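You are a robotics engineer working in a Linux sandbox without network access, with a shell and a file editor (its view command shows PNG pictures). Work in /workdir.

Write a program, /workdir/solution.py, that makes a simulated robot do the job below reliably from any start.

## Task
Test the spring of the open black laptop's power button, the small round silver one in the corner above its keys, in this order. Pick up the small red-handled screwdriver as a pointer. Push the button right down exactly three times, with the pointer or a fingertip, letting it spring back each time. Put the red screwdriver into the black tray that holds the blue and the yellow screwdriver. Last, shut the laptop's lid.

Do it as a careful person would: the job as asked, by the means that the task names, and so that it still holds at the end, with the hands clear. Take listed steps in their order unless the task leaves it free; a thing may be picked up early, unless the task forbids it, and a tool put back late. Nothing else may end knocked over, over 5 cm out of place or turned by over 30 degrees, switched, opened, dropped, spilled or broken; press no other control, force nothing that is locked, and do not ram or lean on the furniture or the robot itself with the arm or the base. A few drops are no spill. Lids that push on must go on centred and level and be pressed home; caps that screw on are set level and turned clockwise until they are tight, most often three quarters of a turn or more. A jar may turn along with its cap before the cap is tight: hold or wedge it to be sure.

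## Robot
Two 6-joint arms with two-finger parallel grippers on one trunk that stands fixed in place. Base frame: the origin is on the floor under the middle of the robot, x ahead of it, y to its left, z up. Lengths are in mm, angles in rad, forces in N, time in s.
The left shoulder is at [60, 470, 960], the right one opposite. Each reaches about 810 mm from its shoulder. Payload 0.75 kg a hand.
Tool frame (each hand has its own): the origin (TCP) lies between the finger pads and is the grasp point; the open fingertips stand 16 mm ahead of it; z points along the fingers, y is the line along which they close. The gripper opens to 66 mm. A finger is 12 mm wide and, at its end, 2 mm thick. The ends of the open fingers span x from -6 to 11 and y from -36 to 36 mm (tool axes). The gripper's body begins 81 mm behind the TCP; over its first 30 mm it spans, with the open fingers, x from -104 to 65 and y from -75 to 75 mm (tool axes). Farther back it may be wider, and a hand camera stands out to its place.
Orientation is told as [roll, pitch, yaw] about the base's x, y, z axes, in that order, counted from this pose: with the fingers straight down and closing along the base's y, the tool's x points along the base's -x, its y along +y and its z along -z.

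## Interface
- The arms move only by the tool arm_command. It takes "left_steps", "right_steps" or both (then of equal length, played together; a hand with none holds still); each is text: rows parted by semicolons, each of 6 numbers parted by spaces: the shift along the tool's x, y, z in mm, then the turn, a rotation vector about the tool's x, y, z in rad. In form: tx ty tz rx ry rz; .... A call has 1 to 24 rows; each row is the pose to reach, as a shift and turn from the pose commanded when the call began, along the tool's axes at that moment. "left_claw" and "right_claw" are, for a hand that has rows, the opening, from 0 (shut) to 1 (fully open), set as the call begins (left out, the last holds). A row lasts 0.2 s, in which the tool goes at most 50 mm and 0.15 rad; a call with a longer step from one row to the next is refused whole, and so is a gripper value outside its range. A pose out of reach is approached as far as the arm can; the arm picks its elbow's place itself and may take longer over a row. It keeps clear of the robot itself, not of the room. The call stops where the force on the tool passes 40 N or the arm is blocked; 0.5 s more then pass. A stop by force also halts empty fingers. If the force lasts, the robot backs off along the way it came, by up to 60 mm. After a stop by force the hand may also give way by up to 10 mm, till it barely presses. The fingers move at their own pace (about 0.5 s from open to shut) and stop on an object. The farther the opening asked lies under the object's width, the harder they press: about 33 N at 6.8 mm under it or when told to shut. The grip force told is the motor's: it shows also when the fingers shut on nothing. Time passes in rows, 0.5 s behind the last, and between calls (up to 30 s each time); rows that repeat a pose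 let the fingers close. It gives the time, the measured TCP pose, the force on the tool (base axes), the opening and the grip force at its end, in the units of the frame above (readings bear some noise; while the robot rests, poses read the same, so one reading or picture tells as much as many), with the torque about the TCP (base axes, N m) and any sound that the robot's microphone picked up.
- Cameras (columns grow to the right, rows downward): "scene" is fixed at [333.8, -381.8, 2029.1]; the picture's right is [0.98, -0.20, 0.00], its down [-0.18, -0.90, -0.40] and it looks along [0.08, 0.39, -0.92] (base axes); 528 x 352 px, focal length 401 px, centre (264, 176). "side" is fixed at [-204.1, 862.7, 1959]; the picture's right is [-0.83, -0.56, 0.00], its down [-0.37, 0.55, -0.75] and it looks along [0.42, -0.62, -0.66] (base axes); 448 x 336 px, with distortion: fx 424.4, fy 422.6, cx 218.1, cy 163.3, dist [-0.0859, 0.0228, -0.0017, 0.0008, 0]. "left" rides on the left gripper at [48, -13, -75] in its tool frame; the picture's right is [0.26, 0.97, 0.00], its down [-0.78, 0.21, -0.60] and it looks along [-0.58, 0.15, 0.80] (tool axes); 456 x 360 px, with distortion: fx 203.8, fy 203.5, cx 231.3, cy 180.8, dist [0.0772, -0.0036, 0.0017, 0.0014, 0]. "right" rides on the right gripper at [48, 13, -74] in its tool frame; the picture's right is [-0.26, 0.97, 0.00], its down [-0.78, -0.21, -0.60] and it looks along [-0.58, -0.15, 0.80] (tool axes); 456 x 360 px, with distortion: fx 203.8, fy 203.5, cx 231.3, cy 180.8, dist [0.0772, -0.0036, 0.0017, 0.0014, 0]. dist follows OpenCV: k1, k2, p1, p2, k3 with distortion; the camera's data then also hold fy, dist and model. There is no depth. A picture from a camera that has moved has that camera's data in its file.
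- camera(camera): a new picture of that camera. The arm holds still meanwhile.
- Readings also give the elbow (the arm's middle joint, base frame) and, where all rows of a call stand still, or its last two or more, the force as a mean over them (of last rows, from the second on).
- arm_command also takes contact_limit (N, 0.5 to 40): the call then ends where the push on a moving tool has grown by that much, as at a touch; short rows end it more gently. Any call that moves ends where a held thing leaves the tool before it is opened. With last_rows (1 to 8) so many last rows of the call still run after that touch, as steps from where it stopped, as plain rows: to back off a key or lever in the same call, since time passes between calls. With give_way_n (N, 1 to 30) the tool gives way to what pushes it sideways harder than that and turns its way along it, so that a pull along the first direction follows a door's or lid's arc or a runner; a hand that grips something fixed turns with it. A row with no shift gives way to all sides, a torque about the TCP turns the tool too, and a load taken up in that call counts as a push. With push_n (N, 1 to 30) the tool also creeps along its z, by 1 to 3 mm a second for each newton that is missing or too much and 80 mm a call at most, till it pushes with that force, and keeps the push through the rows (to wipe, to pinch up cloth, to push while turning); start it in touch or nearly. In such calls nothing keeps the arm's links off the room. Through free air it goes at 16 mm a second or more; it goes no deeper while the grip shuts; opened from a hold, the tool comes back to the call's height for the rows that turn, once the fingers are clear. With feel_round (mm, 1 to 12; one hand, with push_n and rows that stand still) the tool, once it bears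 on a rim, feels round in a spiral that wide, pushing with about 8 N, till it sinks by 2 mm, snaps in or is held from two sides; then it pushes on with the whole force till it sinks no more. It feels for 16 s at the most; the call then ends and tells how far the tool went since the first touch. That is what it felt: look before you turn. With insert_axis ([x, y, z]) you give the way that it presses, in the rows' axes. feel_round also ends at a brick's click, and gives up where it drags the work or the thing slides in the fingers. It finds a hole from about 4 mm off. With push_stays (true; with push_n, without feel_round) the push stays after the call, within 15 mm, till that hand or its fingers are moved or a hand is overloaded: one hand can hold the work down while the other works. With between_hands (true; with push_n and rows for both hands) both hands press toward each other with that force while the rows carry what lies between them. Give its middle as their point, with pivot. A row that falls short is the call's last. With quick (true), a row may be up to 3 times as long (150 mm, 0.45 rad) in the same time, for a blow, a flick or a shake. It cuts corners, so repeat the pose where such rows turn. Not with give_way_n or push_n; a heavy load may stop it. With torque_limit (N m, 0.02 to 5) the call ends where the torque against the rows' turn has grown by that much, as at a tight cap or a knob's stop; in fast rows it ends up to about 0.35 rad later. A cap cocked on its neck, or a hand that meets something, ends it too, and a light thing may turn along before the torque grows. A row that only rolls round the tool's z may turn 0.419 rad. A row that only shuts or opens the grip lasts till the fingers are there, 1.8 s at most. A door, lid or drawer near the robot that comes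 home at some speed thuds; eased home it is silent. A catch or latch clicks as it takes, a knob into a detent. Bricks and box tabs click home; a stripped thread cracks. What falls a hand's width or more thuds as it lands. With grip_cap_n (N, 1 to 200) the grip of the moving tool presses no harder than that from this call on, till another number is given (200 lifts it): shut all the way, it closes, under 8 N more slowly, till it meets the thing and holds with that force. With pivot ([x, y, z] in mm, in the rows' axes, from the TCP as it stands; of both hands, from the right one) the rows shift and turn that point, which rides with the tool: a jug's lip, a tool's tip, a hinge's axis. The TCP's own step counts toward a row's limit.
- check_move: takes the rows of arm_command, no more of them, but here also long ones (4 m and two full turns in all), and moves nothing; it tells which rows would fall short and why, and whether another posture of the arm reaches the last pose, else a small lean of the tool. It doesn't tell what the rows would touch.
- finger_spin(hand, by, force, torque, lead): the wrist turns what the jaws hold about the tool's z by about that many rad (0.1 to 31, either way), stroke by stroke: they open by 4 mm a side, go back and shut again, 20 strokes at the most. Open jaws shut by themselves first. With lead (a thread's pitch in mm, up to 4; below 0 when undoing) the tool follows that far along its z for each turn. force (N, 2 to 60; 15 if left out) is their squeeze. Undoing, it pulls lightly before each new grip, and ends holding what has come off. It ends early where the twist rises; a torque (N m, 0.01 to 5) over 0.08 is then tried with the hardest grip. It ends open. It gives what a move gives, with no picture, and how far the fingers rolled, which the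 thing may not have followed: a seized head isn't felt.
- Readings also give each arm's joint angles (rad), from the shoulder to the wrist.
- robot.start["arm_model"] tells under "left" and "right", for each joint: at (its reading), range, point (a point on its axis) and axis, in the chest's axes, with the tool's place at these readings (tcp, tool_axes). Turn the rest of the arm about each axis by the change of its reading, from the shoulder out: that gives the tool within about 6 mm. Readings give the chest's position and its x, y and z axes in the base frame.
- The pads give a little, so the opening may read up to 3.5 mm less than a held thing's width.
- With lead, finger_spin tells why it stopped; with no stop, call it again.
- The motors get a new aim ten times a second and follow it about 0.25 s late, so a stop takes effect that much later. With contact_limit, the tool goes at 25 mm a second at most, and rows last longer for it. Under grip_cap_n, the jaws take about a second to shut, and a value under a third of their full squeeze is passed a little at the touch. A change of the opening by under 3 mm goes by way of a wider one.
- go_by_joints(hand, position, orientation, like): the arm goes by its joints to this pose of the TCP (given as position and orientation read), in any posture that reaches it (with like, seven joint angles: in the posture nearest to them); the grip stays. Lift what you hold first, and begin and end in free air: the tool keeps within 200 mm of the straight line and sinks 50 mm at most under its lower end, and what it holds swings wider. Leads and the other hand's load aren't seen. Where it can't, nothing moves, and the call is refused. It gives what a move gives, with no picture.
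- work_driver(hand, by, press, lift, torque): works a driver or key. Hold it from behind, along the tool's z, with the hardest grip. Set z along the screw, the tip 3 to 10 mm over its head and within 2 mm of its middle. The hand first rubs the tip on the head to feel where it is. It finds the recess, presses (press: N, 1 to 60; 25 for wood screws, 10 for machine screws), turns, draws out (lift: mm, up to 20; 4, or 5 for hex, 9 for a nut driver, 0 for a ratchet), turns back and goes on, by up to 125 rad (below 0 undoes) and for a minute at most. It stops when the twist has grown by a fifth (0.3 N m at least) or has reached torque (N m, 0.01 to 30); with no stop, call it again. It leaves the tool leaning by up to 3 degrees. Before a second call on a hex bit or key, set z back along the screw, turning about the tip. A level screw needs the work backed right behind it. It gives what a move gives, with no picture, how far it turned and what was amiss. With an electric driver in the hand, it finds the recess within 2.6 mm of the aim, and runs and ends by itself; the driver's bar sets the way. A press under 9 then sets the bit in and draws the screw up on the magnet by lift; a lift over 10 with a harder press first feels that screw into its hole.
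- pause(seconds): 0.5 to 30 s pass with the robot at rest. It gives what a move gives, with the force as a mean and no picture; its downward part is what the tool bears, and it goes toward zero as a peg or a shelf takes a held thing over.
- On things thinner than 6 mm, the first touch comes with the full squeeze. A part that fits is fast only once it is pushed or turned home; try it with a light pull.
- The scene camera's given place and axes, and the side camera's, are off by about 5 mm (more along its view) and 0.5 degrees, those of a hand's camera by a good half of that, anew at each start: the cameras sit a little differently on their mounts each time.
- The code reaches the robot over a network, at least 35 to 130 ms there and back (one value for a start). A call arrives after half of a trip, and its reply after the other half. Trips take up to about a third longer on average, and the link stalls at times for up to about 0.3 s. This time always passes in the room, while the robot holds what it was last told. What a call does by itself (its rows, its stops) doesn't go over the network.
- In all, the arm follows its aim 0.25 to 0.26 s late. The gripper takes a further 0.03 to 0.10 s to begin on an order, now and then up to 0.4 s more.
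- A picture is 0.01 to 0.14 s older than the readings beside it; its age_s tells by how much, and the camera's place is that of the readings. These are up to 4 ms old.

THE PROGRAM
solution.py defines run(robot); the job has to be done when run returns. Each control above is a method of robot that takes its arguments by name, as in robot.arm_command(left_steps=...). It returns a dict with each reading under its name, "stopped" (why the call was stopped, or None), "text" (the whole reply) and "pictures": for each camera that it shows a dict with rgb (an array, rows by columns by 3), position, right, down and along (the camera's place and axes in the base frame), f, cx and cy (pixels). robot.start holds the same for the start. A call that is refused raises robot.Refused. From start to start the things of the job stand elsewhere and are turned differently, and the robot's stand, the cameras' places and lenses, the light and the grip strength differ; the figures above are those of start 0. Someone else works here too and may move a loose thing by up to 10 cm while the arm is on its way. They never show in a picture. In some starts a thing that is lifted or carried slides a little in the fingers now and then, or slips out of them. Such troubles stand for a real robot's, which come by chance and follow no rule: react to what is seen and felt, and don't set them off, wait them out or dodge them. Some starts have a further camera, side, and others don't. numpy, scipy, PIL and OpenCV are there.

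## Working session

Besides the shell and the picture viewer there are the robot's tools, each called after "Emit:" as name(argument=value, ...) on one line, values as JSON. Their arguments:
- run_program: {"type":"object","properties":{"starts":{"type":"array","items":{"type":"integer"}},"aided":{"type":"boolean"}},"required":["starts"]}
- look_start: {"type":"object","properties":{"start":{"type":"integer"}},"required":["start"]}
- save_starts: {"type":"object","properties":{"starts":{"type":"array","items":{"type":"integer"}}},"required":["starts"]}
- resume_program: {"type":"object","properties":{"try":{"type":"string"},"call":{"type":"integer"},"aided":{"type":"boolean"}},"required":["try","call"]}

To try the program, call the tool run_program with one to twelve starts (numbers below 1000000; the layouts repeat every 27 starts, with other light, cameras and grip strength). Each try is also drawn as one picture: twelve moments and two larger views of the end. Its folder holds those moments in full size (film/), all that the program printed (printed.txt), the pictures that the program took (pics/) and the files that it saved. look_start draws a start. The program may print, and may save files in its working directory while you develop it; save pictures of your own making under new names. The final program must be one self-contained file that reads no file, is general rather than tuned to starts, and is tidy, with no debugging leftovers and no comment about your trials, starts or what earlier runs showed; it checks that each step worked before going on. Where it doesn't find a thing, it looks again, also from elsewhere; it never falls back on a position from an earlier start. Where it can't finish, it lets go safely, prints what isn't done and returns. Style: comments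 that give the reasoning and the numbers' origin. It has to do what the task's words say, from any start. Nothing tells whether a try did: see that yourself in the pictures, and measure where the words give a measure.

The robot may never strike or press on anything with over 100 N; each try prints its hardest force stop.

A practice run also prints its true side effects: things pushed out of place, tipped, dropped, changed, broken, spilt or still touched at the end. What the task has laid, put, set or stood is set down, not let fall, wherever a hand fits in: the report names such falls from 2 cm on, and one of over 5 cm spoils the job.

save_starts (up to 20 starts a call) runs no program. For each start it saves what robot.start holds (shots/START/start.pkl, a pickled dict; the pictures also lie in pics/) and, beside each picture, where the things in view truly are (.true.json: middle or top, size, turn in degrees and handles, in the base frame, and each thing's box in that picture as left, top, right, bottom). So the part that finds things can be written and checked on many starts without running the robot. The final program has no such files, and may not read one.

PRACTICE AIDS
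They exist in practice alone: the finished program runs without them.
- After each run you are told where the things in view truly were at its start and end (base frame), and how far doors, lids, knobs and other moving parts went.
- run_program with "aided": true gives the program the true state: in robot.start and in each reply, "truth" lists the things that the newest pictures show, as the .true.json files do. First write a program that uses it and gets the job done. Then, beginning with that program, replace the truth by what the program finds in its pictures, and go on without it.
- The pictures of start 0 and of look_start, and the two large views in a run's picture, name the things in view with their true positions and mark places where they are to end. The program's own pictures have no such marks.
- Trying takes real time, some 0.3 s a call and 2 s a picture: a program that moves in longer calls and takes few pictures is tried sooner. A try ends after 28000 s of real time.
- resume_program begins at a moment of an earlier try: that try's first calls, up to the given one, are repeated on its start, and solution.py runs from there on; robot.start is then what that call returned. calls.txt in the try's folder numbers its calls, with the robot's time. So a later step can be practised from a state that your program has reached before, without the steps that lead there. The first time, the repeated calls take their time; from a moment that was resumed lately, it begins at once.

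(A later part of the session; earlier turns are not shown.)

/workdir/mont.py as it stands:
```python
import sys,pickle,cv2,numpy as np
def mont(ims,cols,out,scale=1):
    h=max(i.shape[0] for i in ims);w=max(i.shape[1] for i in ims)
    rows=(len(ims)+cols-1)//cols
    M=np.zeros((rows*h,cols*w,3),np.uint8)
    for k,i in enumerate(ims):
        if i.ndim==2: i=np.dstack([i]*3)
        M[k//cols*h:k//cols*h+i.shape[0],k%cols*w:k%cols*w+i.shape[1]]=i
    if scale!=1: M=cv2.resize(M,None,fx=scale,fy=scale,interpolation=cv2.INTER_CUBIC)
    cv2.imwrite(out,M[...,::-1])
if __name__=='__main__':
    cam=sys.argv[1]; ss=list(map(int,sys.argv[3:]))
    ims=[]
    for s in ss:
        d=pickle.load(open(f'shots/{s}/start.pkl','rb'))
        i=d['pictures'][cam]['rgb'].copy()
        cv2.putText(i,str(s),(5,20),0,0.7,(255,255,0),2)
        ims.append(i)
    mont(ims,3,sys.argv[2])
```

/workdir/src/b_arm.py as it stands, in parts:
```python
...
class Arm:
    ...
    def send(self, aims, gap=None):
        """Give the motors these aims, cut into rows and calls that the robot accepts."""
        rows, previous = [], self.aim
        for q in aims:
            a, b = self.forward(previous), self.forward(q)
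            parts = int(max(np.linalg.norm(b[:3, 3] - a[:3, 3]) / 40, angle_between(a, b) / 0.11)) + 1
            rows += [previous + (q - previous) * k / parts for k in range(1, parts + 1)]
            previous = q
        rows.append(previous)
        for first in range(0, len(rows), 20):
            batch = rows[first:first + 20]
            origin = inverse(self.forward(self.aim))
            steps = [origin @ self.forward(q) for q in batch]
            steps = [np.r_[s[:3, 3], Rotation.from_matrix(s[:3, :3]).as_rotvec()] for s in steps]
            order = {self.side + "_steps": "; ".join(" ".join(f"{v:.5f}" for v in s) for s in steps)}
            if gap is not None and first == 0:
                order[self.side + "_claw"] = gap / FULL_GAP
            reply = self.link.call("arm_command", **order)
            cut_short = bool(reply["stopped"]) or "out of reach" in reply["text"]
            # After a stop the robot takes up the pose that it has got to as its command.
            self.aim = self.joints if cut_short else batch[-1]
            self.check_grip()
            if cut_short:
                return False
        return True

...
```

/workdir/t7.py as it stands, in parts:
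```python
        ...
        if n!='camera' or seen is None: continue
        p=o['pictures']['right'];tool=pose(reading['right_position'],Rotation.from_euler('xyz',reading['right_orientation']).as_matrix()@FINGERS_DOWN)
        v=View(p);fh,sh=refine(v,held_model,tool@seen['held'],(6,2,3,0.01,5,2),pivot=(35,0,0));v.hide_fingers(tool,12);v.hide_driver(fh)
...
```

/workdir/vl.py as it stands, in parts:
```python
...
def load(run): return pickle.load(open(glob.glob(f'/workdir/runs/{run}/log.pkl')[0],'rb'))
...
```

Emit:
run_program(starts=[0,9,16,6,7,8], aided=true)

```text
start 0: the program ran to its end; ended at 244 s after 120 calls; force stops 0; side effects: none; picture: runs/020_start0/film.png
truly, at the start (base frame, mm): precision screwdriver middle [631.0, -293.0, 887.0], turned -150.0 degrees; screwdriver tray top [544.0, -124.0, 884.0], turned 95.0 degrees; laptop lid middle [533.0, 200.0, 1017.0], turned to 85.3 degrees (shut 0.0, open 120.0); edge connector strip middle [498.0, 391.0, 881.0], turned -114.0 degrees; scrubbing brush middle [497.0, 700.0, 922.0], turned 0.0 degrees; memory board middle [589.0, 441.0, 881.0], turned 2.0 degrees; laptop middle [434.0, 193.0, 894.0], turned -86.0 degrees; plastic offcut middle [453.0, -174.0, 922.0], turned 40.0 degrees; coax socket middle [638.0, 420.0, 885.0], turned -76.0 degrees
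truly, at the end (base frame, mm): precision screwdriver middle [543.0, -114.0, 891.0], turned -89.0 degrees; screwdriver tray top [544.0, -127.0, 884.0], turned 95.0 degrees; laptop lid middle [431.0, 193.0, 912.0], turned to -0.0 degrees (shut 0.0, open 120.0); edge connector strip middle [498.0, 391.0, 881.0], turned -114.0 degrees; scrubbing brush middle [497.0, 700.0, 922.0], turned 0.0 degrees; memory board middle [589.0, 441.0, 881.0], turned 2.0 degrees; laptop middle [433.0, 193.0, 894.0], turned -87.0 degrees; plastic offcut middle [453.0, -178.0, 922.0], turned 40.0 degrees; coax socket middle [638.0, 420.0, 885.0], turned -76.0 degrees; coax socket middle [653.0, 399.0, 885.0], turned -76.0 degrees; coax socket middle [660.0, 438.0, 885.0], turned -38.0 degrees; coax socket middle [668.0, 419.0, 885.0], turned -22.0 degrees; coax socket middle [689.0, 460.0, 885.0], turned -140.0 degrees; repair mat middle [573.0, 190.0, 881.0], turned -106.0 degrees
truly, parts that move: laptop lid turns from 0 (shut) to 120 (open) degrees: 85.3 at the start, -0 to 85.3 on the way, -0 at the end; disk eraser switch turns from -22 (shut) to 22 (open) degrees: -22 at the start, -22 to -22 on the way, -22 at the end; disk eraser drawer slides from 0 (shut) to 125 (open) mm: 0 at the start, 0 to 0 on the way, 0 at the end; laptop power button slides from 0 (shut) to 1 (open) mm: -0 at the start, -0 to 1.1 on the way, -0 at the end
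Not done: 3 presses of the button (4 were heard)

start 9: the program ran to its end; ended at 212 s after 91 calls; force stops 0; side effects: none; picture: runs/020_start9/film.png
truly, at the start (base frame, mm): precision screwdriver middle [460.0, -433.0, 887.0], turned -123.0 degrees; screwdriver tray top [482.0, -241.0, 884.0], turned -90.0 degrees; laptop lid middle [483.0, 50.0, 1017.0], turned to 85.3 degrees (shut 0.0, open 120.0); scrubbing brush middle [447.0, 550.0, 922.0], turned 0.0 degrees; vice jaw middle [360.0, 740.0, 950.0], slid to 0.0 (shut 0.0, open 80.0); vice screw bar middle [285.0, 740.0, 926.0], turned to 0.0 degrees (shut 0.0, open -200.0); precision screwdriver middle [480.0, -279.0, 891.0], turned -93.0 degrees; screwdriver tray middle [482.0, -241.0, 900.0], turned -93.0 degrees; spray bottle trigger middle [595.0, 748.0, 1105.0], turned to -0.0 degrees (shut 0.0, open 20.0); memory board middle [539.0, 291.0, 881.0], turned 2.0 degrees; precision screwdriver middle [483.0, -227.0, 891.0], turned -93.0 degrees
truly, at the end (base frame, mm): precision screwdriver middle [477.0, -250.0, 891.0], turned -92.0 degrees; screwdriver tray top [483.0, -238.0, 884.0], turned -89.0 degrees; laptop lid middle [381.0, 42.0, 912.0], turned to -0.0 degrees (shut 0.0, open 120.0); scrubbing brush middle [447.0, 550.0, 922.0], turned 0.0 degrees; vice jaw middle [360.0, 740.0, 950.0], slid to 0.0 (shut 0.0, open 80.0); vice screw bar middle [285.0, 740.0, 926.0], turned to 0.0 degrees (shut 0.0, open -200.0); precision screwdriver middle [480.0, -279.0, 891.0], turned -97.0 degrees; screwdriver tray middle [483.0, -238.0, 900.0], turned -93.0 degrees; memory board middle [539.0, 291.0, 881.0], turned 2.0 degrees; precision screwdriver middle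 [484.0, -216.0, 891.0], turned -93.0 degrees; antenna lead middle [412.0, -142.0, 868.0]; board fragment middle [650.0, -550.0, 884.0], turned -90.0 degrees; plastic offcut middle [577.0, -196.0, 922.0], turned -145.0 degrees; coax socket middle [639.0, 310.0, 885.0], turned -140.0 degrees; board fragment middle [617.0, -243.0, 896.0], turned 131.0 degrees; plastic offcut middle [653.0, 305.0, 891.0], turned -76.0 degrees
truly, parts that move: laptop lid turns from 0 (shut) to 120 (open) degrees: 85.3 at the start, -0 to 85.3 on the way, -0 at the end; vice jaw slides from 0 (shut) to 80 (open) mm: 0 at the start, 0 to 0 on the way, 0 at the end; vice screw bar turns from 0 (shut) to -200 (open) degrees: 0 at the start, 0 to 0 on the way, 0 at the end; spray bottle trigger turns from 0 (shut) to 20 (open) degrees: -0 at the start, -0 to -0 on the way, -0 at the end; disk eraser switch turns from -22 (shut) to 22 (open) degrees: -22 at the start, -22 to -22 on the way, -22 at the end; laptop power button slides from 0 (shut) to 1 (open) mm: -0 at the start, -0 to 1.1 on the way, -0 at the end
All done.

start 16: the program ran to its end; ended at 221 s after 96 calls; force stops 0; side effects: none; picture: runs/020_start16/film.png
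truly, at the start (base frame, mm): precision screwdriver middle [504.0, -468.0, 887.0], turned -176.0 degrees; screwdriver tray top [482.0, -241.0, 884.0], turned -90.0 degrees; laptop lid middle [483.0, 50.0, 1017.0], turned to 85.3 degrees (shut 0.0, open 120.0); scrubbing brush middle [447.0, 550.0, 922.0], turned 0.0 degrees; vice jaw middle [360.0, 740.0, 950.0], slid to 0.0 (shut 0.0, open 80.0); vice screw bar middle [285.0, 740.0, 926.0], turned to 0.0 degrees (shut 0.0, open -200.0); precision screwdriver middle [480.0, -279.0, 891.0], turned -93.0 degrees; screwdriver tray middle [482.0, -241.0, 900.0], turned -93.0 degrees; memory board middle [539.0, 291.0, 881.0], turned 2.0 degrees; precision screwdriver middle [483.0, -227.0, 891.0], turned -93.0 degrees; coax socket middle [588.0, 270.0, 885.0], turned -76.0 degrees; antenna lead middle [392.0, -137.0, 870.0]; antenna lead middle [413.0, -142.0, 868.0]
truly, at the end (base frame, mm): precision screwdriver middle [479.0, -249.0, 891.0], turned -94.0 degrees; screwdriver tray top [482.0, -244.0, 884.0], turned -91.0 degrees; laptop lid middle [381.0, 43.0, 912.0], turned to -0.0 degrees (shut 0.0, open 120.0); scrubbing brush middle [447.0, 550.0, 922.0], turned 0.0 degrees; vice jaw middle [360.0, 740.0, 950.0], slid to 0.0 (shut 0.0, open 80.0); vice screw bar middle [285.0, 740.0, 926.0], turned to 0.0 degrees (shut 0.0, open -200.0); screwdriver tray middle [482.0, -244.0, 900.0], turned -94.0 degrees; memory board middle [539.0, 291.0, 881.0], turned 2.0 degrees; precision screwdriver middle [482.0, -209.0, 891.0], turned 91.0 degrees; spray bottle trigger middle [595.0, 748.0, 1105.0], turned to -0.0 degrees (shut 0.0, open 20.0); coax socket middle [588.0, 270.0, 885.0], turned -76.0 degrees;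 coax socket middle [610.0, 288.0, 885.0], turned -38.0 degrees; antenna lead middle [412.0, -142.0, 868.0]; board fragment middle [650.0, -550.0, 884.0], turned -90.0 degrees; plastic offcut middle [577.0, -200.0, 922.0], turned -145.0 degrees; coax socket middle [639.0, 310.0, 885.0], turned -140.0 degrees
truly, parts that move: laptop lid turns from 0 (shut) to 120 (open) degrees: 85.3 at the start, -0 to 85.3 on the way, -0 at the end; vice jaw slides from 0 (shut) to 80 (open) mm: 0 at the start, 0 to 0 on the way, 0 at the end; vice screw bar turns from 0 (shut) to -200 (open) degrees: 0 at the start, 0 to 0 on the way, 0 at the end; laptop power button slides from 0 (shut) to 1 (open) mm: -0 at the start, -0 to 1.1 on the way, -0 at the end; disk eraser switch turns from -22 (shut) to 22 (open) degrees: -22 at the start, -22 to -22 on the way, -22 at the end; erase button slides from 0 (shut) to 3 (open) mm: -0 at the start, -0 to -0 on the way, -0 at the end; spray bottle trigger turns from 0 (shut) to 20 (open) degrees: -0 at the start, -0 to -0 on the way, -0 at the end
All done.

start 6: the program ran to its end; ended at 286 s after 137 calls; force stops 0; side effects: none; picture: runs/020_start6/film.png
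truly, at the start (base frame, mm): precision screwdriver middle [508.0, -284.0, 887.0], turned -48.0 degrees; screwdriver tray top [482.0, -141.0, 884.0], turned -90.0 degrees; laptop lid middle [483.0, 150.0, 1017.0], turned to 85.3 degrees (shut 0.0, open 120.0); scrubbing brush middle [447.0, 650.0, 922.0], turned 0.0 degrees; memory board middle [539.0, 391.0, 881.0], turned 2.0 degrees; coax socket middle [588.0, 370.0, 885.0], turned -76.0 degrees; coax socket middle [610.0, 388.0, 885.0], turned -38.0 degrees; coax socket middle [603.0, 349.0, 885.0], turned -76.0 degrees; laptop middle [384.0, 143.0, 894.0], turned -86.0 degrees; coax socket middle [618.0, 369.0, 885.0], turned -22.0 degrees; vice jaw middle [360.0, 840.0, 950.0], slid to 0.0 (shut 0.0, open 80.0); coax socket middle [639.0, 410.0, 885.0], turned -140.0 degrees; vice screw bar middle [285.0, 840.0, 926.0], turned to 0.0 degrees (shut 0.0, open -200.0); plastic offcut middle [653.0, 405.0, 891.0], turned -76.0 degrees; precision screwdriver middle [480.0, -179.0, 891.0], turned -93.0 degrees; board fragment middle [650.0, -450.0, 884.0], turned -90.0 degrees
truly, at the end (base frame, mm): precision screwdriver middle [482.0, -152.0, 891.0], turned 87.0 degrees; screwdriver tray top [483.0, -137.0, 884.0], turned -90.0 degrees; laptop lid middle [381.0, 143.0, 912.0], turned to -0.0 degrees (shut 0.0, open 120.0); scrubbing brush middle [447.0, 650.0, 922.0], turned 0.0 degrees; memory board middle [539.0, 391.0, 881.0], turned 2.0 degrees; coax socket middle [588.0, 370.0, 885.0], turned -76.0 degrees; coax socket middle [610.0, 388.0, 885.0], turned -38.0 degrees; coax socket middle [603.0, 349.0, 885.0], turned -76.0 degrees; coax socket middle [618.0, 369.0, 885.0], turned -22.0 degrees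; laptop middle [383.0, 143.0, 894.0], turned -86.0 degrees; coax socket middle [639.0, 410.0, 885.0], turned -140.0 degrees; vice jaw middle [360.0, 840.0, 950.0], slid to 0.0 (shut 0.0, open 80.0); plastic offcut middle [653.0, 405.0, 891.0], turned -76.0 degrees; vice screw bar middle [285.0, 840.0, 926.0], turned to 0.0 degrees (shut 0.0, open -200.0); board fragment middle [650.0, -450.0, 884.0], turned -90.0 degrees; wire link middle [634.0, 324.0, 881.0], turned -90.0 degrees
truly, parts that move: laptop lid turns from 0 (shut) to 120 (open) degrees: 85.3 at the start, -0 to 85.3 on the way, -0 at the end; vice jaw slides from 0 (shut) to 80 (open) mm: 0 at the start, 0 to 0 on the way, 0 at the end; vice screw bar turns from 0 (shut) to -200 (open) degrees: 0 at the start, 0 to 0 on the way, 0 at the end; laptop power button slides from 0 (shut) to 1 (open) mm: -0 at the start, -0 to 1.1 on the way, -0 at the end
All done.

start 7: the program ran to its end; ended at 164 s after 64 calls; force stops 0; side effects: none; picture: runs/020_start7/film.png
truly, at the start (base frame, mm): precision screwdriver middle [576.0, -397.0, 887.0], turned -35.0 degrees; screwdriver tray top [432.0, -241.0, 884.0], turned -90.0 degrees; laptop lid middle [433.0, 50.0, 1017.0], turned to 85.3 degrees (shut 0.0, open 120.0); scrubbing brush middle [397.0, 550.0, 922.0], turned 0.0 degrees; vice jaw middle [310.0, 740.0, 950.0], slid to 0.0 (shut 0.0, open 80.0); precision screwdriver middle [430.0, -279.0, 891.0], turned -93.0 degrees; vice screw bar middle [235.0, 740.0, 926.0], turned to 0.0 degrees (shut 0.0, open -200.0); edge connector strip middle [398.0, 241.0, 881.0], turned -114.0 degrees; screwdriver tray middle [432.0, -241.0, 900.0], turned -93.0 degrees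; memory board middle [489.0, 291.0, 881.0], turned 2.0 degrees; precision screwdriver middle [433.0, -227.0, 891.0], turned -93.0 degrees; board fragment middle [600.0, -550.0, 884.0], turned -90.0 degrees; plastic offcut middle [527.0, -199.0, 922.0], turned -145.0 degrees; board fragment middle [567.0, -243.0, 896.0], turned 131.0 degrees; antenna lead middle [363.0, -142.0, 868.0]; antenna lead middle [342.0, -137.0, 870.0]
truly, at the end (base frame, mm): precision screwdriver middle [580.0, -396.0, 887.0], turned 144.0 degrees; screwdriver tray top [432.0, -241.0, 884.0], turned -90.0 degrees; laptop lid middle [433.0, 50.0, 1017.0], turned to 85.3 degrees (shut 0.0, open 120.0); scrubbing brush middle [397.0, 550.0, 922.0], turned 0.0 degrees; vice jaw middle [310.0, 740.0, 950.0], slid to 0.0 (shut 0.0, open 80.0); precision screwdriver middle [430.0, -279.0, 891.0], turned -93.0 degrees; vice screw bar middle [235.0, 740.0, 926.0], turned to 0.0 degrees (shut 0.0, open -200.0); edge connector strip middle [398.0, 241.0, 881.0], turned -114.0 degrees; screwdriver tray middle [432.0, -241.0, 900.0], turned -93.0 degrees; memory board middle [489.0, 291.0, 881.0], turned 2.0 degrees; precision screwdriver middle [433.0, -227.0, 891.0], turned -93.0 degrees; board fragment middle [600.0, -550.0, 884.0], turned -90.0 degrees; plastic offcut middle [527.0, -199.0, 922.0], turned -145.0 degrees; board fragment middle [567.0, -243.0, 896.0], turned 131.0 degrees; antenna lead middle [363.0, -142.0, 868.0]; antenna lead middle [342.0, -137.0, 870.0]
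truly, parts that move: laptop lid turns from 0 (shut) to 120 (open) degrees: 85.3 at the start, 85.3 to 85.3 on the way, 85.3 at the end; vice jaw slides from 0 (shut) to 80 (open) mm: 0 at the start, 0 to 0 on the way, 0 at the end; vice screw bar turns from 0 (shut) to -200 (open) degrees: 0 at the start, 0 to 0 on the way, 0 at the end; laptop power button slides from 0 (shut) to 1 (open) mm: -0 at the start, -0 to -0 on the way, -0 at the end; disk eraser switch turns from -22 (shut) to 22 (open) degrees: -22 at the start, -22 to -22 on the way, -22 at the end
Stopped: the right arm is held up on its way
Not done: 3 presses of the button (0 were heard); the red screwdriver into the tray; shutting the lid

start 8: the program ran to its end; ended at 315 s after 135 calls; force stops 0; side effects: none; picture: runs/020_start8/film.png
truly, at the start (base frame, mm): precision screwdriver middle [544.0, -474.0, 887.0], turned -66.0 degrees; screwdriver tray top [497.0, -279.0, 884.0], turned -85.0 degrees; laptop lid middle [533.0, 50.0, 1017.0], turned to 85.3 degrees (shut 0.0, open 120.0); scrubbing brush middle [497.0, 550.0, 922.0], turned 0.0 degrees; vice screw bar middle [335.0, 740.0, 926.0], turned to 0.0 degrees (shut 0.0, open -200.0); vice jaw middle [410.0, 740.0, 950.0], slid to 0.0 (shut 0.0, open 80.0); screwdriver tray middle [497.0, -279.0, 900.0], turned -88.0 degrees; precision screwdriver middle [498.0, -317.0, 891.0], turned -88.0 degrees; precision screwdriver middle [497.0, -265.0, 891.0], turned -88.0 degrees; plastic offcut middle [588.0, -229.0, 922.0], turned -140.0 degrees; spray bottle trigger middle [645.0, 748.0, 1105.0], turned to -0.0 degrees (shut 0.0, open 20.0)
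truly, at the end (base frame, mm): precision screwdriver middle [494.0, -286.0, 891.0], turned 91.0 degrees; screwdriver tray top [497.0, -280.0, 884.0], turned -85.0 degrees; laptop lid middle [431.0, 43.0, 912.0], turned to -0.0 degrees (shut 0.0, open 120.0); scrubbing brush middle [497.0, 550.0, 922.0], turned 0.0 degrees; vice screw bar middle [335.0, 740.0, 926.0], turned to 0.0 degrees (shut 0.0, open -200.0); vice jaw middle [410.0, 740.0, 950.0], slid to 0.0 (shut 0.0, open 80.0); precision screwdriver middle [498.0, -320.0, 891.0], turned -88.0 degrees; screwdriver tray middle [497.0, -280.0, 900.0], turned -89.0 degrees; precision screwdriver middle [495.0, -255.0, 891.0], turned -85.0 degrees; memory board middle [589.0, 291.0, 881.0], turned 2.0 degrees; plastic offcut middle [587.0, -230.0, 922.0], turned -140.0 degrees; antenna lead middle [442.0, -136.0, 870.0]; antenna lead middle [462.0, -142.0, 868.0]; spray bottle trigger middle [645.0, 748.0, 1105.0], turned to -0.0 degrees (shut 0.0, open 20.0)
truly, parts that move: laptop lid turns from 0 (shut) to 120 (open) degrees: 85.3 at the start, -0 to 85.3 on the way, -0 at the end; vice screw bar turns from 0 (shut) to -200 (open) degrees: 0 at the start, 0 to 0 on the way, 0 at the end; vice jaw slides from 0 (shut) to 80 (open) mm: 0 at the start, 0 to 0 on the way, 0 at the end; spray bottle trigger turns from 0 (shut) to 20 (open) degrees: -0 at the start, -0 to -0 on the way, -0 at the end; laptop power button slides from 0 (shut) to 1 (open) mm: -0 at the start, -0 to 1.1 on the way, -0 at the end; disk eraser switch turns from -22 (shut) to 22 (open) degrees: -22 at the start, -22 to -22 on the way, -22 at the end; disk eraser drawer slides from 0 (shut) to 125 (open) mm: 0 at the start, 0 to 0 on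 the way, 0 at the end; erase button slides from 0 (shut) to 3 (open) mm: -0 at the start, -0 to -0 on the way, -0 at the end
All done.
```

```bash
cd /workdir; python tr.py '020*'; echo; sed -n '/homing 0 /,/laying/p' runs/020_start0/notes.txt | grep -v " off \|locate" | cut -c1-150 | head -70
```

```text
020_start0 13:RED [-64 -65   0]; 90:RED [-22 247   4]; 96:RED [-2 -3  0]; 96:tray [ 0 -3  0]; 96:screwd [0 6 0]; 119:lid [-102   -7 -105]
020_start16 64:RED [-25 219   6]; 73:RED [ 0  0 -2]; 73:screwd [ -1 -12   0]; 73:tray [ 0 -3  0]; 73:RED [ 3 40  0]; 75:RED [ -3 -40   0]; 75:RED [ 3 40  0]; 76:RED [ -3 -40   0]; 76:RED [ 3 40  0]; 95:RED [ -3 -40   0]; 95:lid [-102   -7 -105]; 95:RED [ 3 40  0]; 96:RED [ -3 -40   0]; 96:RED [ 3 40  0]
020_start6 26:RED [ 6 -5  0]; 107:RED [-32 138   4]; 113:screwd [ 1 12  0]; 113:tray [1 4 0]; 136:lid [-102   -7 -105]
020_start7 
020_start8 14:RED [  7 -62   0]; 44:RED [-6 38  0]; 102:RED [-50 210   4]; 110:RED [-1  2  0]; 110:screwd [ 0 -3  0]; 110:screwd [-2 10  0]; 134:lid [-102   -7 -105]
020_start9 61:RED [ 17 180   5]; 69:RED [ 0  3 -1]; 69:tray [1 3 0]; 69:screwd [ 1 11  0]; 90:lid [-102   -8 -105]

[46] homing 0 t=92 at [498.   95.7 934.8] err [-0.6 -0.6 -1.9] ang 0.4 qerr [ -1   2   2   7   6 -12] bias [ 2 -3 -7 15  3 -7] F [-17.0, -17.8, 3.0] g
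[47]    held 0.48 [37.7  3.3  3.8] [-0.5  7.3]
[47]    cap [-2.6 -4.4  7. ]
[48] homing 0 t=95 at [497.7  99.  937. ] err [-1.3 -0.2 -0.7] ang 0.0 qerr [ 2 -2  7  7 -4 -9] bias [  2  -2 -10  12   5  -3] F [-17.9, -17.0, 3.3] g
[49]    held 0.48 [37.3  2.8  4.8] [-0.3  7.1]
[49]    cap [-1.7  1.   8.3]
[50]    stroke [496.3 100.5 927.4] -0.66 0
[51]    stroke [496.3 101.4 927.5] 1.30 0
[52]    stroke [496.5 101.9 927.3] 2.87 0
[53]    stroke [497.  102.3 927.1] 6.79 0
[54]    stroke [497.7 102.7 927.1] 9.44 0
[55]    held 0.49 [35.5  2.2  8. ] [-0.1  5.9]
[55]    cap [-1.8  8.5 -1.7]
[55] pressed 0 [-1.8  8.5 -1.7]
[57] lifted 0 [-0.6  8.6 12.1]
[58] homing 0 t=108 at [499.5  90.1 935.2] err [ 1.   0.8 -4.4] ang 0.2 qerr [ 0 12 -8 -3  0  0] bias [ 1 -7 -6 13  5 -3] F [18.2, 19.2, -6.9] gap 12.
[59]    held 0.46 [35.8  2.5  7.3] [-0.2  6. ]
[59]    cap [ 0.1 -4.8  7.6]
[60]    !! None ['heard: click']
[60]    stroke [499.3  88.7 927.3] 5.90 1
[60] pressed 1 [-1.5 -5.9 -0.5]
[61] lifted 1 [-0.3 -6.4  8.5]
[61] homing 0 t=113 at [499.1  88.7 936.1] err [-0.3 -1.3 -1.5] ang 0.0 qerr [ -1  -2   8  12  -2 -15] bias [ 1 -7 -6 13  5 -3] F [15.8, 16.2, -7.2] g
[62]    held 0.49 [36.3  2.3  6.5] [-0.3  6.5]
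[62]    cap [-0.5 -7.2  8.6]
[63]    !! None ['heard: click']
[63]    stroke [498.7  88.3 927. ] 3.75 2
[64]    top up [498.8  88.3 927. ] 6.06 2
[64] pressed 2 [-2.2 -7.  -0.6]
[66] lifted 2 [-0.2 -7.5 14. ]
[67] homing 0 t=121 at [500.6  90.7 940.3] err [ 0.9 -0.   2.7] ang 0.3 qerr [ 0  0 -4  0  2 -2] bias [ 1 -6 -5 13  5 -3] F [-16.1, -16.5, 3.7] gap 12
[68]    held 0.51 [36.2  2.3  6.7] [-0.3  6.5]
[68]    cap [ 0.9 -5.4 13.1]
[69]    !! None ['heard: click, click']
[69]    stroke [500.7  90.8 927.2] 2.20 4
[70]    top up [500.8  91.4 926.8] 4.51 4
[70] pressed 4 [-0.4 -3.9 -0.3]
[72] lifted 4 [ 1.5 -4.3 13.5]
[74]    laying (0 4 0 15.99)
```

```bash
cd /workdir; grep -v " off \|locate\|stroke" runs/020_start7/notes.txt | cut -c1-220 | head -70
```

```text
[2] find the laptop 0.54 [434.7 -83.1 905.4] 3.37
[4] find the tray 0.67 [ 451.1 -243.8  879.9] -3.43
[4] look_at [ 451.1 -243.8  880. ] 300 75 0
[4] travel right 2 -104.30 [ 427.3 -354.3 1075.8]
[6] inspect 0.50 [ 433.  -262.3  860.1]
[6] lanes [np.float64(18.0), np.float64(-33.0)]
[8] find the red screwdriver 0.57 [ 638.8 -339.8  886.3] -124.61
[8]    grip True (35.00 5 0 0 30.00 26.00)
[8] travel right 2 -46.94 [ 596.5 -379.4  996.1]
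[11] homing 100 t=44 at [ 597.2 -381.1  994.4] err [ 0.7 -1.7 -1.7] ang 0.5 qerr [ -3  13 -17  -5  11   2] bias [ 0 -4  4  1 -5 -1] F [-3.8, -0.4, 2.1] gap 66.0
[12]    grip True (35.00 0 0 0 30.00 24.59)
[13] homing 30 t=48 at [ 598.7 -373.8  924.1] err [-1.6 -0.6 -0.5] ang 0.4 qerr [-1 -4 11  3 -6  2] bias [ 1 -2  0  0 -2 -2] F [5.6, 1.4, 6.5] gap 29.9
[14]    grip True (35.00 0 0 0 30.00 26.14)
[15] homing 12 t=49 at [ 601.2 -366.4  905.6] err [-1.1  0.4 -2.5] ang 0.4 qerr [ 2  3  4 -3 -5 -3] bias [ 0 -3 -1  0  0 -1] F [3.1, 0.5, 5.8] gap 29.9
[16]    grip True (35.00 0 0 0 30.00 27.16)
[22] down t=58 at [ 603.1 -363.1  895. ] err [-0.1  2.  -2.2] ang 0.9 qerr [  1  19 -26   7  21   7] bias [ 0 -2 -1  0  2 -1] F [2.1, -0.7, 14.7] gap 28.9
[23] shut t=60 at [ 605.9 -365.2  894.7] err [ 2.7 -0.1 -2.5] ang 0.4 qerr [ -3  19 -28   3  10   1] bias [ 0 -2 -1  0  2 -1] F [-1.9, -1.7, 11.0] gap 12.0
[26]    held 0.62 [32.9  2.4 12.4] [-1. -5.]
[28] find the laptop 0.54 [434.7 -83.3 905.7] 3.39
[28] pointer (60 30 -30 7.23)
[28] travel right 3 5.01 [ 382.1 -163.7 1000.5]
[32] homing 110 t=85 at [ 380.1 -165.5 1000.9] err [-2.  -1.8  0.4] ang 0.3 qerr [ 0 -8  8  0 -2 -5] bias [ 0  1 -5  0  3  1] F [-9.8, -8.2, -0.2] gap 12.0
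[33]    held 0.63 [33.3  1.5 10.9] [-0.7 -4.6]
[33]    cap [ -37.1 -111.3   65. ]
[34] homing 110 t=88 at [ 362.7 -140.4  990.7] err [-0.3 -0.8 -0.8] ang 0.4 qerr [  2  -1  -1 -16  -7  11] bias [-1  1 -4  6  6 -3] F [-9.8, -6.9, -1.6] gap 12.0
[35]    held 0.64 [33.3  1.6 10.7] [-0.6 -4.6]
[35]    cap [-52.1 -85.3  56.5]
[35] pointer (50 25 -50 11.83)
[35] travel right 3 5.06 [ 349.5 -117.8  970.1]
[40] homing 90 t=111 at [ 349.5 -120.1  968. ] err [ 0.  -2.3 -2.1] ang 0.7 qerr [  0   2   5  32  -6 -27] bias [-1  0 -6 -7  8  8] F [1.2, 1.1, 3.5] gap 12.0
[41]    held 0.61 [34.1  2.2 10.3] [-0.7 -4.1]
[43]    !! None ['right hand out of reach, approached as far as the arm can: row 7 (row 7: joint 6 at its end (1 is at the shoulder); short by 8.0 mm and 0.017 rad)']
[44]    !! None ['right hand out of reach, approached as far as the arm can: row 3 (row 3: joint 6 at its end (1 is at the shoulder); short by 8.0 mm and 0.017 rad)']
[45]    !! None ['right hand out of reach, approached as far as the arm can: row 3 (row 3: joint 6 at its end (1 is at the shoulder); short by 5.0 mm and 0.017 rad)']
[47]    !! None ['right hand out of reach, approached as far as the arm can: row 3 (row 3: joint 6 at its end (1 is at the shoulder); short by 8.0 mm and 0.017 rad)']
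[48]    !! None ['right hand out of reach, approached as far as the arm can: row 3 (row 3: joint 6 at its end (1 is at the shoulder); short by 6.0 mm and 0.017 rad)']
[49]    !! None ['right hand out of reach, approached as far as the arm can: row 3 (row 3: joint 6 at its end (1 is at the shoulder); short by 6.0 mm and 0.017 rad)']
[49]    laying (180 0 0 24.89)
[49] travel right 3 -36.73 [ 558.2 -436.3  950.3]
[56] down t=148 at [ 555.3 -434.2  897.3] err [-2.9  2.1  2. ] ang 0.9 qerr [ 1  1 -5  8 18  2] bias [  4   1  -4 -15   1   8] F [-6.2, -0.3, 5.5] gap 12.0
[60] travel right 2 -52.27 [ 310.2 -470.  1109.9]
[63] travel left 2 -162.93 [ 310.2  470.  1109.9]
```

```bash
cd /workdir; for s in 6 8; do echo == $s; grep -v " off \|stroke\|homing\|laying\|travel" runs/020_start$s/notes.txt | cut -c1-110 | sed -n '4,200p' | awk '{printf "%s | ", $0; if (NR%2==0) print ""}' | sed 's/   */ /g' | head -50; done
```

```text
== 6
[6] inspect 0.55 [ 479.9 -137.5 885. ] | [6] lanes [np.float64(15.0), np.float64(-33.0)] | 
[8] find the red screwdriver 0.61 [ 561.7 -242.1 886.1] -139.61 | [8] grip True (35.00 0 0 0 30.00 26.00) | 
[12] locate the red screwdriver 0.73 [ 563.6 -228.2 888.8] [ 0.5 1.2 -137.9] | [12] locate the tray 0.41 [ 480.6 -137.3 888.6] [ 2.1 0.6 -3.5] | 
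[12] grip True (35.00 0 0 0 30.00 11.79) | [14] locate the red screwdriver 0.69 [ 566. -231.3 889.9] [ 1.4 0.1 -138.4] | 
[14] grip True (35.00 0 0 0 30.00 14.48) | [16] locate the red screwdriver 0.65 [ 566.3 -232.4 890.4] [ 1.1 1. -138.6] | 
[16] grip True (35.00 0 0 0 30.00 15.48) | [20] down t=57 at [ 539.8 -256.7 897.2] err [-0.3 -1.2 -2. ] ang 0.6 qerr [-1 6 -3 -2 6 2] bias [-1 -1 1 | 
[21] shut t=58 at [ 537.3 -253.3 896.8] err [-2.8 2.2 -2.4] ang 1.0 qerr [ 4 10 -9 5 14 -3] bias [-1 -1 1 | [23] !! stopped in row 3 (right hand): the held thing left the tool; the commanded pose is now the measured | 
[23] SLIPPED False [ 540.9 -256.5 914.7] | [27] find the red screwdriver 0.63 [ 567.4 -246.2 886.2] -137.83 | 
[27] grip True (35.00 0 0 0 30.00 26.00) | [29] locate the red screwdriver 0.75 [ 569.4 -233.4 888.7] [ 0.4 1.1 -137.7] | 
[29] locate the tray 0.44 [ 481.4 -137.8 890.6] [ 2. -0.7 -3.7] | [29] grip True (35.00 0 0 0 30.00 14.73) | 
[31] locate the red screwdriver 0.69 [ 571.8 -236.8 890.4] [ 1.3 -0.1 -138.4] | [31] grip True (35.00 0 0 0 30.00 17.86) | 
[33] locate the red screwdriver 0.68 [ 572.6 -237.3 891.2] [ 1.7 -0. -138.5] | [33] grip True (35.00 0 0 0 30.00 18.43) | 
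[37] down t=82 at [ 545. -261.6 897.4] err [-1.4 -1.1 -2.5] ang 0.8 qerr [-2 7 -4 0 11 -7] bias [ 1 15 -8 | [38] shut t=83 at [ 543.5 -258.6 897. ] err [-2.9 1.9 -2.9] ang 1.2 qerr [ 3 9 -6 7 13 -9] bias [ 1 15 -8 | 
[39] SLIPPED False [ 546. -261. 910.3] | [40] !! stopped in row 2 (right hand): the held thing left the tool; the commanded pose is now the measured | 
[46] find the red screwdriver 0.62 [ 568.6 -245.5 886.2] -137.46 | [46] grip True (35.00 0 0 0 30.00 25.12) | 
[48] locate the red screwdriver 0.73 [ 570.8 -233.5 889.1] [ 0.8 1.1 -137.3] | [48] locate the tray 0.43 [ 484.3 -138.9 893.8] [ 2.1 -1.6 -4. ] | 
[48] grip True (35.00 0 0 0 30.00 13.15) | [50] locate the red screwdriver 0.70 [ 572.9 -236.5 890.3] [ 1.4 -0. -137.9] | 
[50] grip True (35.00 0 0 0 30.00 15.85) | [52] locate the red screwdriver 0.67 [ 573.8 -237.2 891. ] [ 1.7 0.3 -138.1] | 
[52] grip True (35.00 0 0 0 30.00 16.34) | [56] down t=108 at [ 546.1 -260.4 897.1] err [-1.6 0.1 -2.6] ang 1.0 qerr [-1 11 -9 7 13 4] bias [ 0 14 | 
[57] shut t=110 at [ 544.4 -257.6 897. ] err [-3.3 2.9 -2.7] ang 1.3 qerr [ 2 11 -9 12 16 0] bias [ 0 14 | [59] held 0.65 [34.8 0.2 5.8] [1.1 1.9] | 
[61] find the laptop 0.62 [471.2 26.9 905.2] 3.77 | [61] pointer (60 35 -30 4.92) | 
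[67] held 0.70 [36.5 -0.4 4.1] [0.1 2.6] | [67] locate the laptop 0.67 [484.9 20. 907.1] [1.2 1.4 2.3] | 
[67] cap [-59.7 -73.3 65.4] | [67] pointer (60 35 -30 5.28) | 
[69] held 0.68 [36.3 -0.9 4.4] [0.1 2.5] | [69] locate the laptop 0.66 [485.1 20.1 907.8] [1.3 1.3 2.3] | 
[69] cap [-38.4 -64.2 55.9] | [71] held 0.67 [36.2 -0.8 4.4] [0.2 2.5] | 
[71] locate the laptop 0.65 [485.3 19.6 907.3] [1.3 1.5 2.4] | [71] cap [-21.4 -36.3 35.9] | 
[73] held 0.66 [35.9 -0.7 4.5] [0.1 2.5] | [73] locate the laptop 0.65 [484.7 18.6 907.2] [1.2 1.5 2.3] | 
[73] cap [ -8.4 -14.4 19.7] | [75] held 0.68 [36. -0.6 4.5] [0.2 2.6] | 
[75] locate the laptop 0.65 [484.1 17.3 907.5] [1.1 1.2 1.9] | [75] cap [-1.3 0.3 8.4] | 
[77] !! None ['heard: click'] | [78] top up [474.8 35.7 940.9] 5.00 1 | 
[78] pressed 1 [-1.3 1.6 -1.3] | [80] lifted 1 [-2.1 3. 12.2] | 
[82] held 0.68 [36.1 -0.8 4.8] [0.2 2.5] | [82] locate the laptop 0.64 [484.5 17.7 907.5] [1.2 1.2 2. ] | 
[82] cap [-1.4 -1. 8.1] | [83] !! None ['heard: click'] | 
[84] top up [475.2 31.5 941.1] 5.85 2 | [84] pressed 2 [-1.1 -2.7 -1.1] | 
[86] lifted 2 [-0.5 -3.2 13.7] | [88] held 0.67 [36.3 -0.7 4.6] [0.2 2.5] | 
[88] locate the laptop 0.65 [484.6 18. 907.1] [1.2 1.5 2.2] | [88] cap [-1.1 -1.8 12.4] | 
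[89] !! None ['heard: click'] | [90] top up [476.2 33.3 940.8] 3.62 3 | 
[90] pressed 3 [-0.2 -1.5 -1.1] | [92] lifted 3 [-0.6 0.4 14. ] | 
[98] held 0.60 [33.4 -0.9 6.6] [0.7 4.7] | [98] locate the tray 0.58 [ 480.6 -139.7 880.5] [-0.8 2.3 -2.9] | 
[100] held 0.65 [33.4 -0.6 5.1] [0.3 6.1] | [100] locate the tray 0.69 [ 478.2 -141.8 880.4] [-0.4 2.2 -3.8] | 
[102] held 0.70 [33.9 -0.2 3.8] [0.2 6.8] | [102] locate the tray 0.71 [ 479.3 -143.1 880.5] [ 0.2 2.1 -4.2] | 
[106] down t=201 at [ 435.8 -150.4 900.8] err [ 0.1 -1.5 2.2] ang 0.7 qerr [ 0 2 -11 -3 20 3] bias [- | [107] held 0.65 [34.1 -0. 3.3] [0.1 7.9] | 
[107] locate the tray 0.62 [ 480.3 -144.2 880.5] [ 1.7 1.8 -4.3] | [107] inside [-78.1 -8.7 13.1] [75.9 -9.9 9.6] | 
[111] look_at [ 480.9 -144.8 880.5] 300 75 0 | [113] inspect 0.50 [ 482.7 -130. 880.8] | 
[113] stowed 0.70 | [113] inside [-83.7 -17.1 12.4] [ 70.2 -13.1 13. ] | 
[116] find the laptop 0.61 [471.2 27. 905.2] 3.77 | [119] behind t=235 at [ 527. 282.2 1092.7] err [-0.5 0.4 -1.1] ang 0.6 qerr [ 0 -2 0 9 -1 -6] bias [ 0 3 | 
[131] closed True t=273 at [393.2 268.7 930.2] err [-0.4 -0. -2.1] ang 0.7 qerr [ 1 1 10 -13 -10 10] bia | [137] keys 0.05 | 
== 8
[6] inspect 0.58 [ 516.9 -287.8 870.1] | [6] lanes [np.float64(15.0), np.float64(-33.0)] | 
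[8] find the red screwdriver 0.56 [ 611.9 -439.5 886.3] -156.68 | [8] grip True (35.00 0 0 0 30.00 26.00) | 
[12] locate the red screwdriver 0.69 [ 615.1 -448.2 886. ] [ 0.2 -1.1 -157.4] | [12] grip True (35.00 0 0 0 30.00 25.72) | 
[14] wide fit 0.14 0.41 | [14] locate the red screwdriver 0.41 [ 618.1 -503.1 890.7] [ -0.5 -0.4 -154.9] | 
[14] grip True (35.00 0 0 0 30.00 30.70) | [18] find the red screwdriver 0.52 [ 495.2 -557.8 886.3] 25.51 | 
[18] look_at [ 577.4 -522.1 891. ] 300 75 0 | [22] find the red screwdriver 0.72 [ 622.3 -519.2 883.1] -155.23 | 
[22] grip True (35.00 0 0 0 30.00 26.00) | [26] locate the red screwdriver 0.67 [ 620.4 -508.8 885.6] [ 0.3 1.3 -155.8] | 
[26] grip True (35.00 0 0 0 30.00 24.99) | [28] locate the red screwdriver 0.60 [ 618.8 -503.2 886.2] [ -0.2 0.3 -154.9] | 
[28] grip True (35.00 0 0 0 30.00 25.92) | [30] locate the red screwdriver 0.59 [ 618.4 -502. 886.8] [ -0.2 -0.5 -154.5] | 
[30] grip True (35.00 0 0 0 30.00 26.68) | [35] down t=92 at [ 585.4 -517.2 896.8] err [-1.4 -0.1 0.1] ang 0.5 qerr [-2 3 -3 3 10 -5] bias [ 0 -7 4 | 
[36] shut t=93 at [ 585.2 -517.8 896.2] err [-1.6 -0.7 -0.5] ang 0.6 qerr [-4 4 -5 3 10 -5] bias [ 0 -7 4 | [38] held 0.62 [36.3 -2.5 10.8] [ 0.4 -0.5] | 
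[40] find the laptop 0.58 [542.6 -76.3 905.7] 3.41 | [40] pointer (60 25 -30 12.96) | 
[41] !! stopped in row 16 (right hand): the held thing left the tool; the commanded pose is now the measure | [41] SLIPPED False [ 572.9 -443.2 946. ] | 
[45] find the red screwdriver 0.47 [ 606.1 -438.3 886.1] -131.91 | [45] look_at [ 577.8 -521.4 887. ] 300 75 0 | 
[48] find the red screwdriver 0.76 [ 601.4 -448.2 871.5] -128.40 | [48] grip True (35.00 0 0 0 30.00 26.00) | 
[51] locate the red screwdriver 0.68 [ 593.9 -442.3 886.8] [ -0.9 0.7 -129.5] | [51] grip True (35.00 0 0 0 30.00 26.85) | 
[53] locate the red screwdriver 0.64 [ 592. -437.4 887.3] [ -0.8 0.1 -128.7] | [53] grip True (35.00 0 0 0 30.00 27.49) | 
[55] locate the red screwdriver 0.63 [ 591.2 -436.7 886.7] [ -1.3 -0.5 -128.4] | [55] grip True (35.00 0 0 0 30.00 27.26) | 
[59] down t=140 at [ 568.5 -464.1 896.3] err [-1. -0. -1.] ang 0.8 qerr [-1 4 -3 2 5 8] bias [ 1 -5 15 | [60] shut t=142 at [ 569.2 -465.1 895.7] err [-0.3 -1. -1.6] ang 0.7 qerr [-1 6 -5 0 5 8] bias [ 1 -5 | 
[62] held 0.60 [36.4 -1.9 10.2] [ 0.1 -1.5] | [64] find the laptop 0.58 [542.7 -76.3 906. ] 3.40 | 
[64] pointer (60 25 -40 15.10) | [69] held 0.58 [36.4 -0.1 9.2] [-0.5 -1.4] | 
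[69] locate the laptop 0.47 [516. -66.7 893.7] [-2.5 0.6 4.6] | [69] cap [ -30.5 -107.6 49.2] | 
[69] pointer (60 25 -40 14.07) | [71] held 0.59 [36.8 0.1 8.3] [-0.6 -1.1] | 
[71] locate the laptop 0.54 [516.5 -66.7 896. ] [-2.4 0.2 4.5] | [71] cap [-43.2 -76.9 37. ] | 
[73] held 0.58 [36.8 -0.2 8.3] [-0.5 -1. ] | [73] locate the laptop 0.56 [517.2 -65.6 897.7] [-2.4 0.3 4.6] | 
[73] cap [-24.3 -45.8 24.1] | [75] held 0.58 [36.2 -0.4 9.5] [-0.4 -1.6] | 
[75] locate the laptop 0.57 [517.7 -64.7 899.3] [-2.3 0.2 4.7] | [75] cap [-10.7 -18.2 13.1] | 
[77] held 0.52 [36.1 -0.3 10.4] [-0.4 -1.8] | [77] locate the laptop 0.58 [518.2 -64.6 900. ] [-2.3 0.1 4.5] | 
[77] cap [-2. -2.4 7.2] | [78] !! None ['heard: click'] | 
[79] top up [499.7 -55.6 933.6] 4.71 1 | [79] pressed 1 [-1.5 -1.5 -1.6] | 
[80] lifted 1 [-0.6 -1.3 7.8] | [81] held 0.52 [35.9 -0.4 10.3] [-0.5 -1.7] | 
[81] locate the laptop 0.56 [518.2 -65.2 900.3] [-2.3 0.1 4.4] | [81] cap [-0.5 -0.8 7.7] | 
[82] !! None ['heard: click'] | [83] top up [500.8 -54.7 933.6] 4.42 2 | 
[83] pressed 2 [-0.2 -0.1 -1.7] | [85] lifted 2 [-0.3 -0.1 11. ] | 
[86] held 0.52 [36.3 -0.5 9.3] [-0.5 -1.4] | [86] locate the laptop 0.59 [518.6 -64.9 900. ] [-2.3 0.1 4.6] | 
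[86] cap [-0.9 -1.3 11.5] | [87] !! None ['heard: click'] | 
[88] top up [500.8 -54.2 933.5] 6.12 3 | [88] pressed 3 [-0.7 -0.8 -1.2] | 
[89] lifted 3 [-0.3 -0.8 7.7] | [94] held 0.62 [35.9 -1.9 8.4] [-0.3 1.3] | 
[94] locate the tray 0.54 [ 501.4 -277.4 873.3] [ 0.4 -2.2 -0.7] | [96] held 0.65 [35.8 -2.1 9.1] [-0.2 1.1] | 
[96] locate the tray 0.54 [ 499.3 -277. 874.5] [-0.3 -2.8 0.7] | [98] held 0.65 [35.7 -2.1 8.8] [-0.2 1. ] | 
[98] locate the tray 0.54 [ 497.5 -276.3 875.8] [-2.7 -2.5 0.6] | [101] down t=224 at [ 536.5 -285.8 899.3] err [-1.7 0.3 3.8] ang 0.5 qerr [-1 -4 -5 6 13 -1] bias [ 2 -6 | 
[102] held 0.63 [35.8 -2. 7.3] [-0.3 3.4] | [102] locate the tray 0.61 [ 497. -275.1 876.2] [-2.6 -2.5 0.8] | 
[102] inside [ 75.8 -10.1 15. ] [-78.1 -9.4 9.6] | [106] look_at [ 496.2 -274.2 876.2] 300 75 0 | 
[110] inspect 0.59 [ 514.7 -289.1 870.8] | [110] stowed 0.67 | 
[110] inside [66.4 -6.8 15.7] [-87.5 -6.3 13.1] | [113] find the laptop 0.56 [541.9 -76.3 905.5] 3.40 | 
[116] behind t=262 at [ 601.6 179.1 1090.9] err [ 1.8 1. -2.9] ang 0.8 qerr [ -1 9 -13 14 2 -12] bias | [125] !! None ['heard: thud'] | 
[129] closed True t=302 at [463.3 166.1 926.3] err [-2.5 0.2 -6. ] ang 0.7 qerr [ 1 4 17 -21 -10 16] bia | [135] keys 0.05 | 
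```

```bash
cd /workdir; export OMP_NUM_THREADS=1 OPENBLAS_NUM_THREADS=1; python - <<'E'
from vl import *
L=load('020_start7')
for k in range(28,47):
    if L[k][0]=='arm_command': print(k,L[k][2]['right_position'],L[k][2]['right_joint angles'])
L=load('020_start8')
for k in range(116,131):
    o=L[k][2]; print(k,o['clock'],o['left_position'],o['left_force'],[l for l in o['text'].splitlines() if l.startswith('heard')])
import glob
for f in sorted(glob.glob('runs/01[6-9]*/notes.txt')+glob.glob('runs/02*/notes.txt')):
    s=open(f).read()
    if 'behind' in s: print(f, 'thud' in s[s.index('behind'):])
E
```

```text
29 [540.9, -286.8, 997.0] [0.269, 0.398, 0.0, 1.264, 0.262, 1.269, 1.21]
30 [433.1, -235.8, 1080.2] [0.354, -0.056, 0.0, 1.723, 0.559, 1.023, -0.117]
31 [310.3, -233.6, 1113.7] [0.445, -0.552, 0.0, 2.229, 0.887, 0.75, -1.583]
32 [380.1, -165.5, 1000.9] [0.555, -0.087, 0.0, 2.234, 1.532, 0.469, -2.354]
34 [362.7, -140.4, 990.7] [0.634, -0.052, 0.0, 2.197, 1.414, 0.454, -2.297]
36 [294.8, -192.7, 1098.5] [0.565, -0.476, 0.0, 2.244, 1.009, 0.696, -1.19]
37 [308.2, -152.8, 1087.9] [0.632, -0.344, 0.0, 2.265, 1.429, 0.585, -0.061]
38 [334.2, -125.8, 1049.1] [0.714, -0.185, 0.0, 2.29, 1.951, 0.45, 1.286]
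39 [348.6, -119.1, 990.5] [0.778, -0.052, 0.0, 2.309, 2.37, 0.342, 2.389]
40 [349.5, -120.1, 968.0] [0.801, -0.01, 0.0, 2.316, 2.512, 0.304, 2.726]
42 [348.7, -121.0, 977.8] [0.801, -0.037, 0.0, 2.318, 2.508, 0.302, 2.733]
43 [316.5, -170.3, 1008.8] [0.742, -0.291, 0.0, 2.475, 2.162, 0.295, 3.056]
44 [310.3, -177.9, 1020.6] [0.737, -0.351, 0.0, 2.499, 2.147, 0.291, 3.075]
45 [305.3, -183.8, 1030.0] [0.735, -0.398, 0.0, 2.52, 2.169, 0.291, 3.06]
46 [301.2, -188.0, 1051.0] [0.735, -0.461, 0.0, 2.522, 2.149, 0.286, 3.075]
116 262.5 [601.6, 179.1, 1090.9] [-0.4, 1.3, 2.9] []
117 267.1 [535.7, 175.4, 1099.9] [22.8, -3.6, 3.6] []
118 271.7 [475.2, 175.2, 1088.3] [21.1, -2.4, 3.6] []
119 276.6 [436.1, 168.1, 1037.6] [4.3, -0.2, 7.3] []
120 281.3 [445.7, 167.8, 977.5] [-9.6, 6.4, 1.1] []
121 285.9 [462.9, 167.0, 950.6] [-13.3, 4.6, -0.8] []
122 290.5 [465.4, 167.0, 940.5] [3.6, 0.4, 7.0] []
123 295.1 [462.9, 166.3, 929.4] [4.2, -1.9, 6.3] []
124 296.4 [462.8, 166.4, 928.8] [2.9, -1.3, 7.0] []
125 297.6 [462.8, 166.5, 926.6] [-0.4, 1.8, 6.1] ['heard: thud']
126 298.8 [462.8, 166.5, 926.6] [-9.0, 3.2, 5.7] []
127 300.0 [463.0, 166.4, 926.4] [-6.3, 4.6, 10.9] []
128 301.3 [463.1, 166.3, 926.4] [0.5, 3.4, 13.9] []
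129 302.5 [463.3, 166.1, 926.3] [-7.1, 5.4, 14.6] []
130 304.7 [463.2, 166.4, 934.1] [13.2, -5.0, -4.3] []
runs/016_start2/notes.txt True
runs/018_start16/notes.txt False
runs/018_start3/notes.txt False
runs/018_start5/notes.txt False
runs/018_start9/notes.txt False
runs/020_start0/notes.txt False
runs/020_start16/notes.txt False
runs/020_start6/notes.txt False
runs/020_start8/notes.txt True
runs/020_start9/notes.txt True
```

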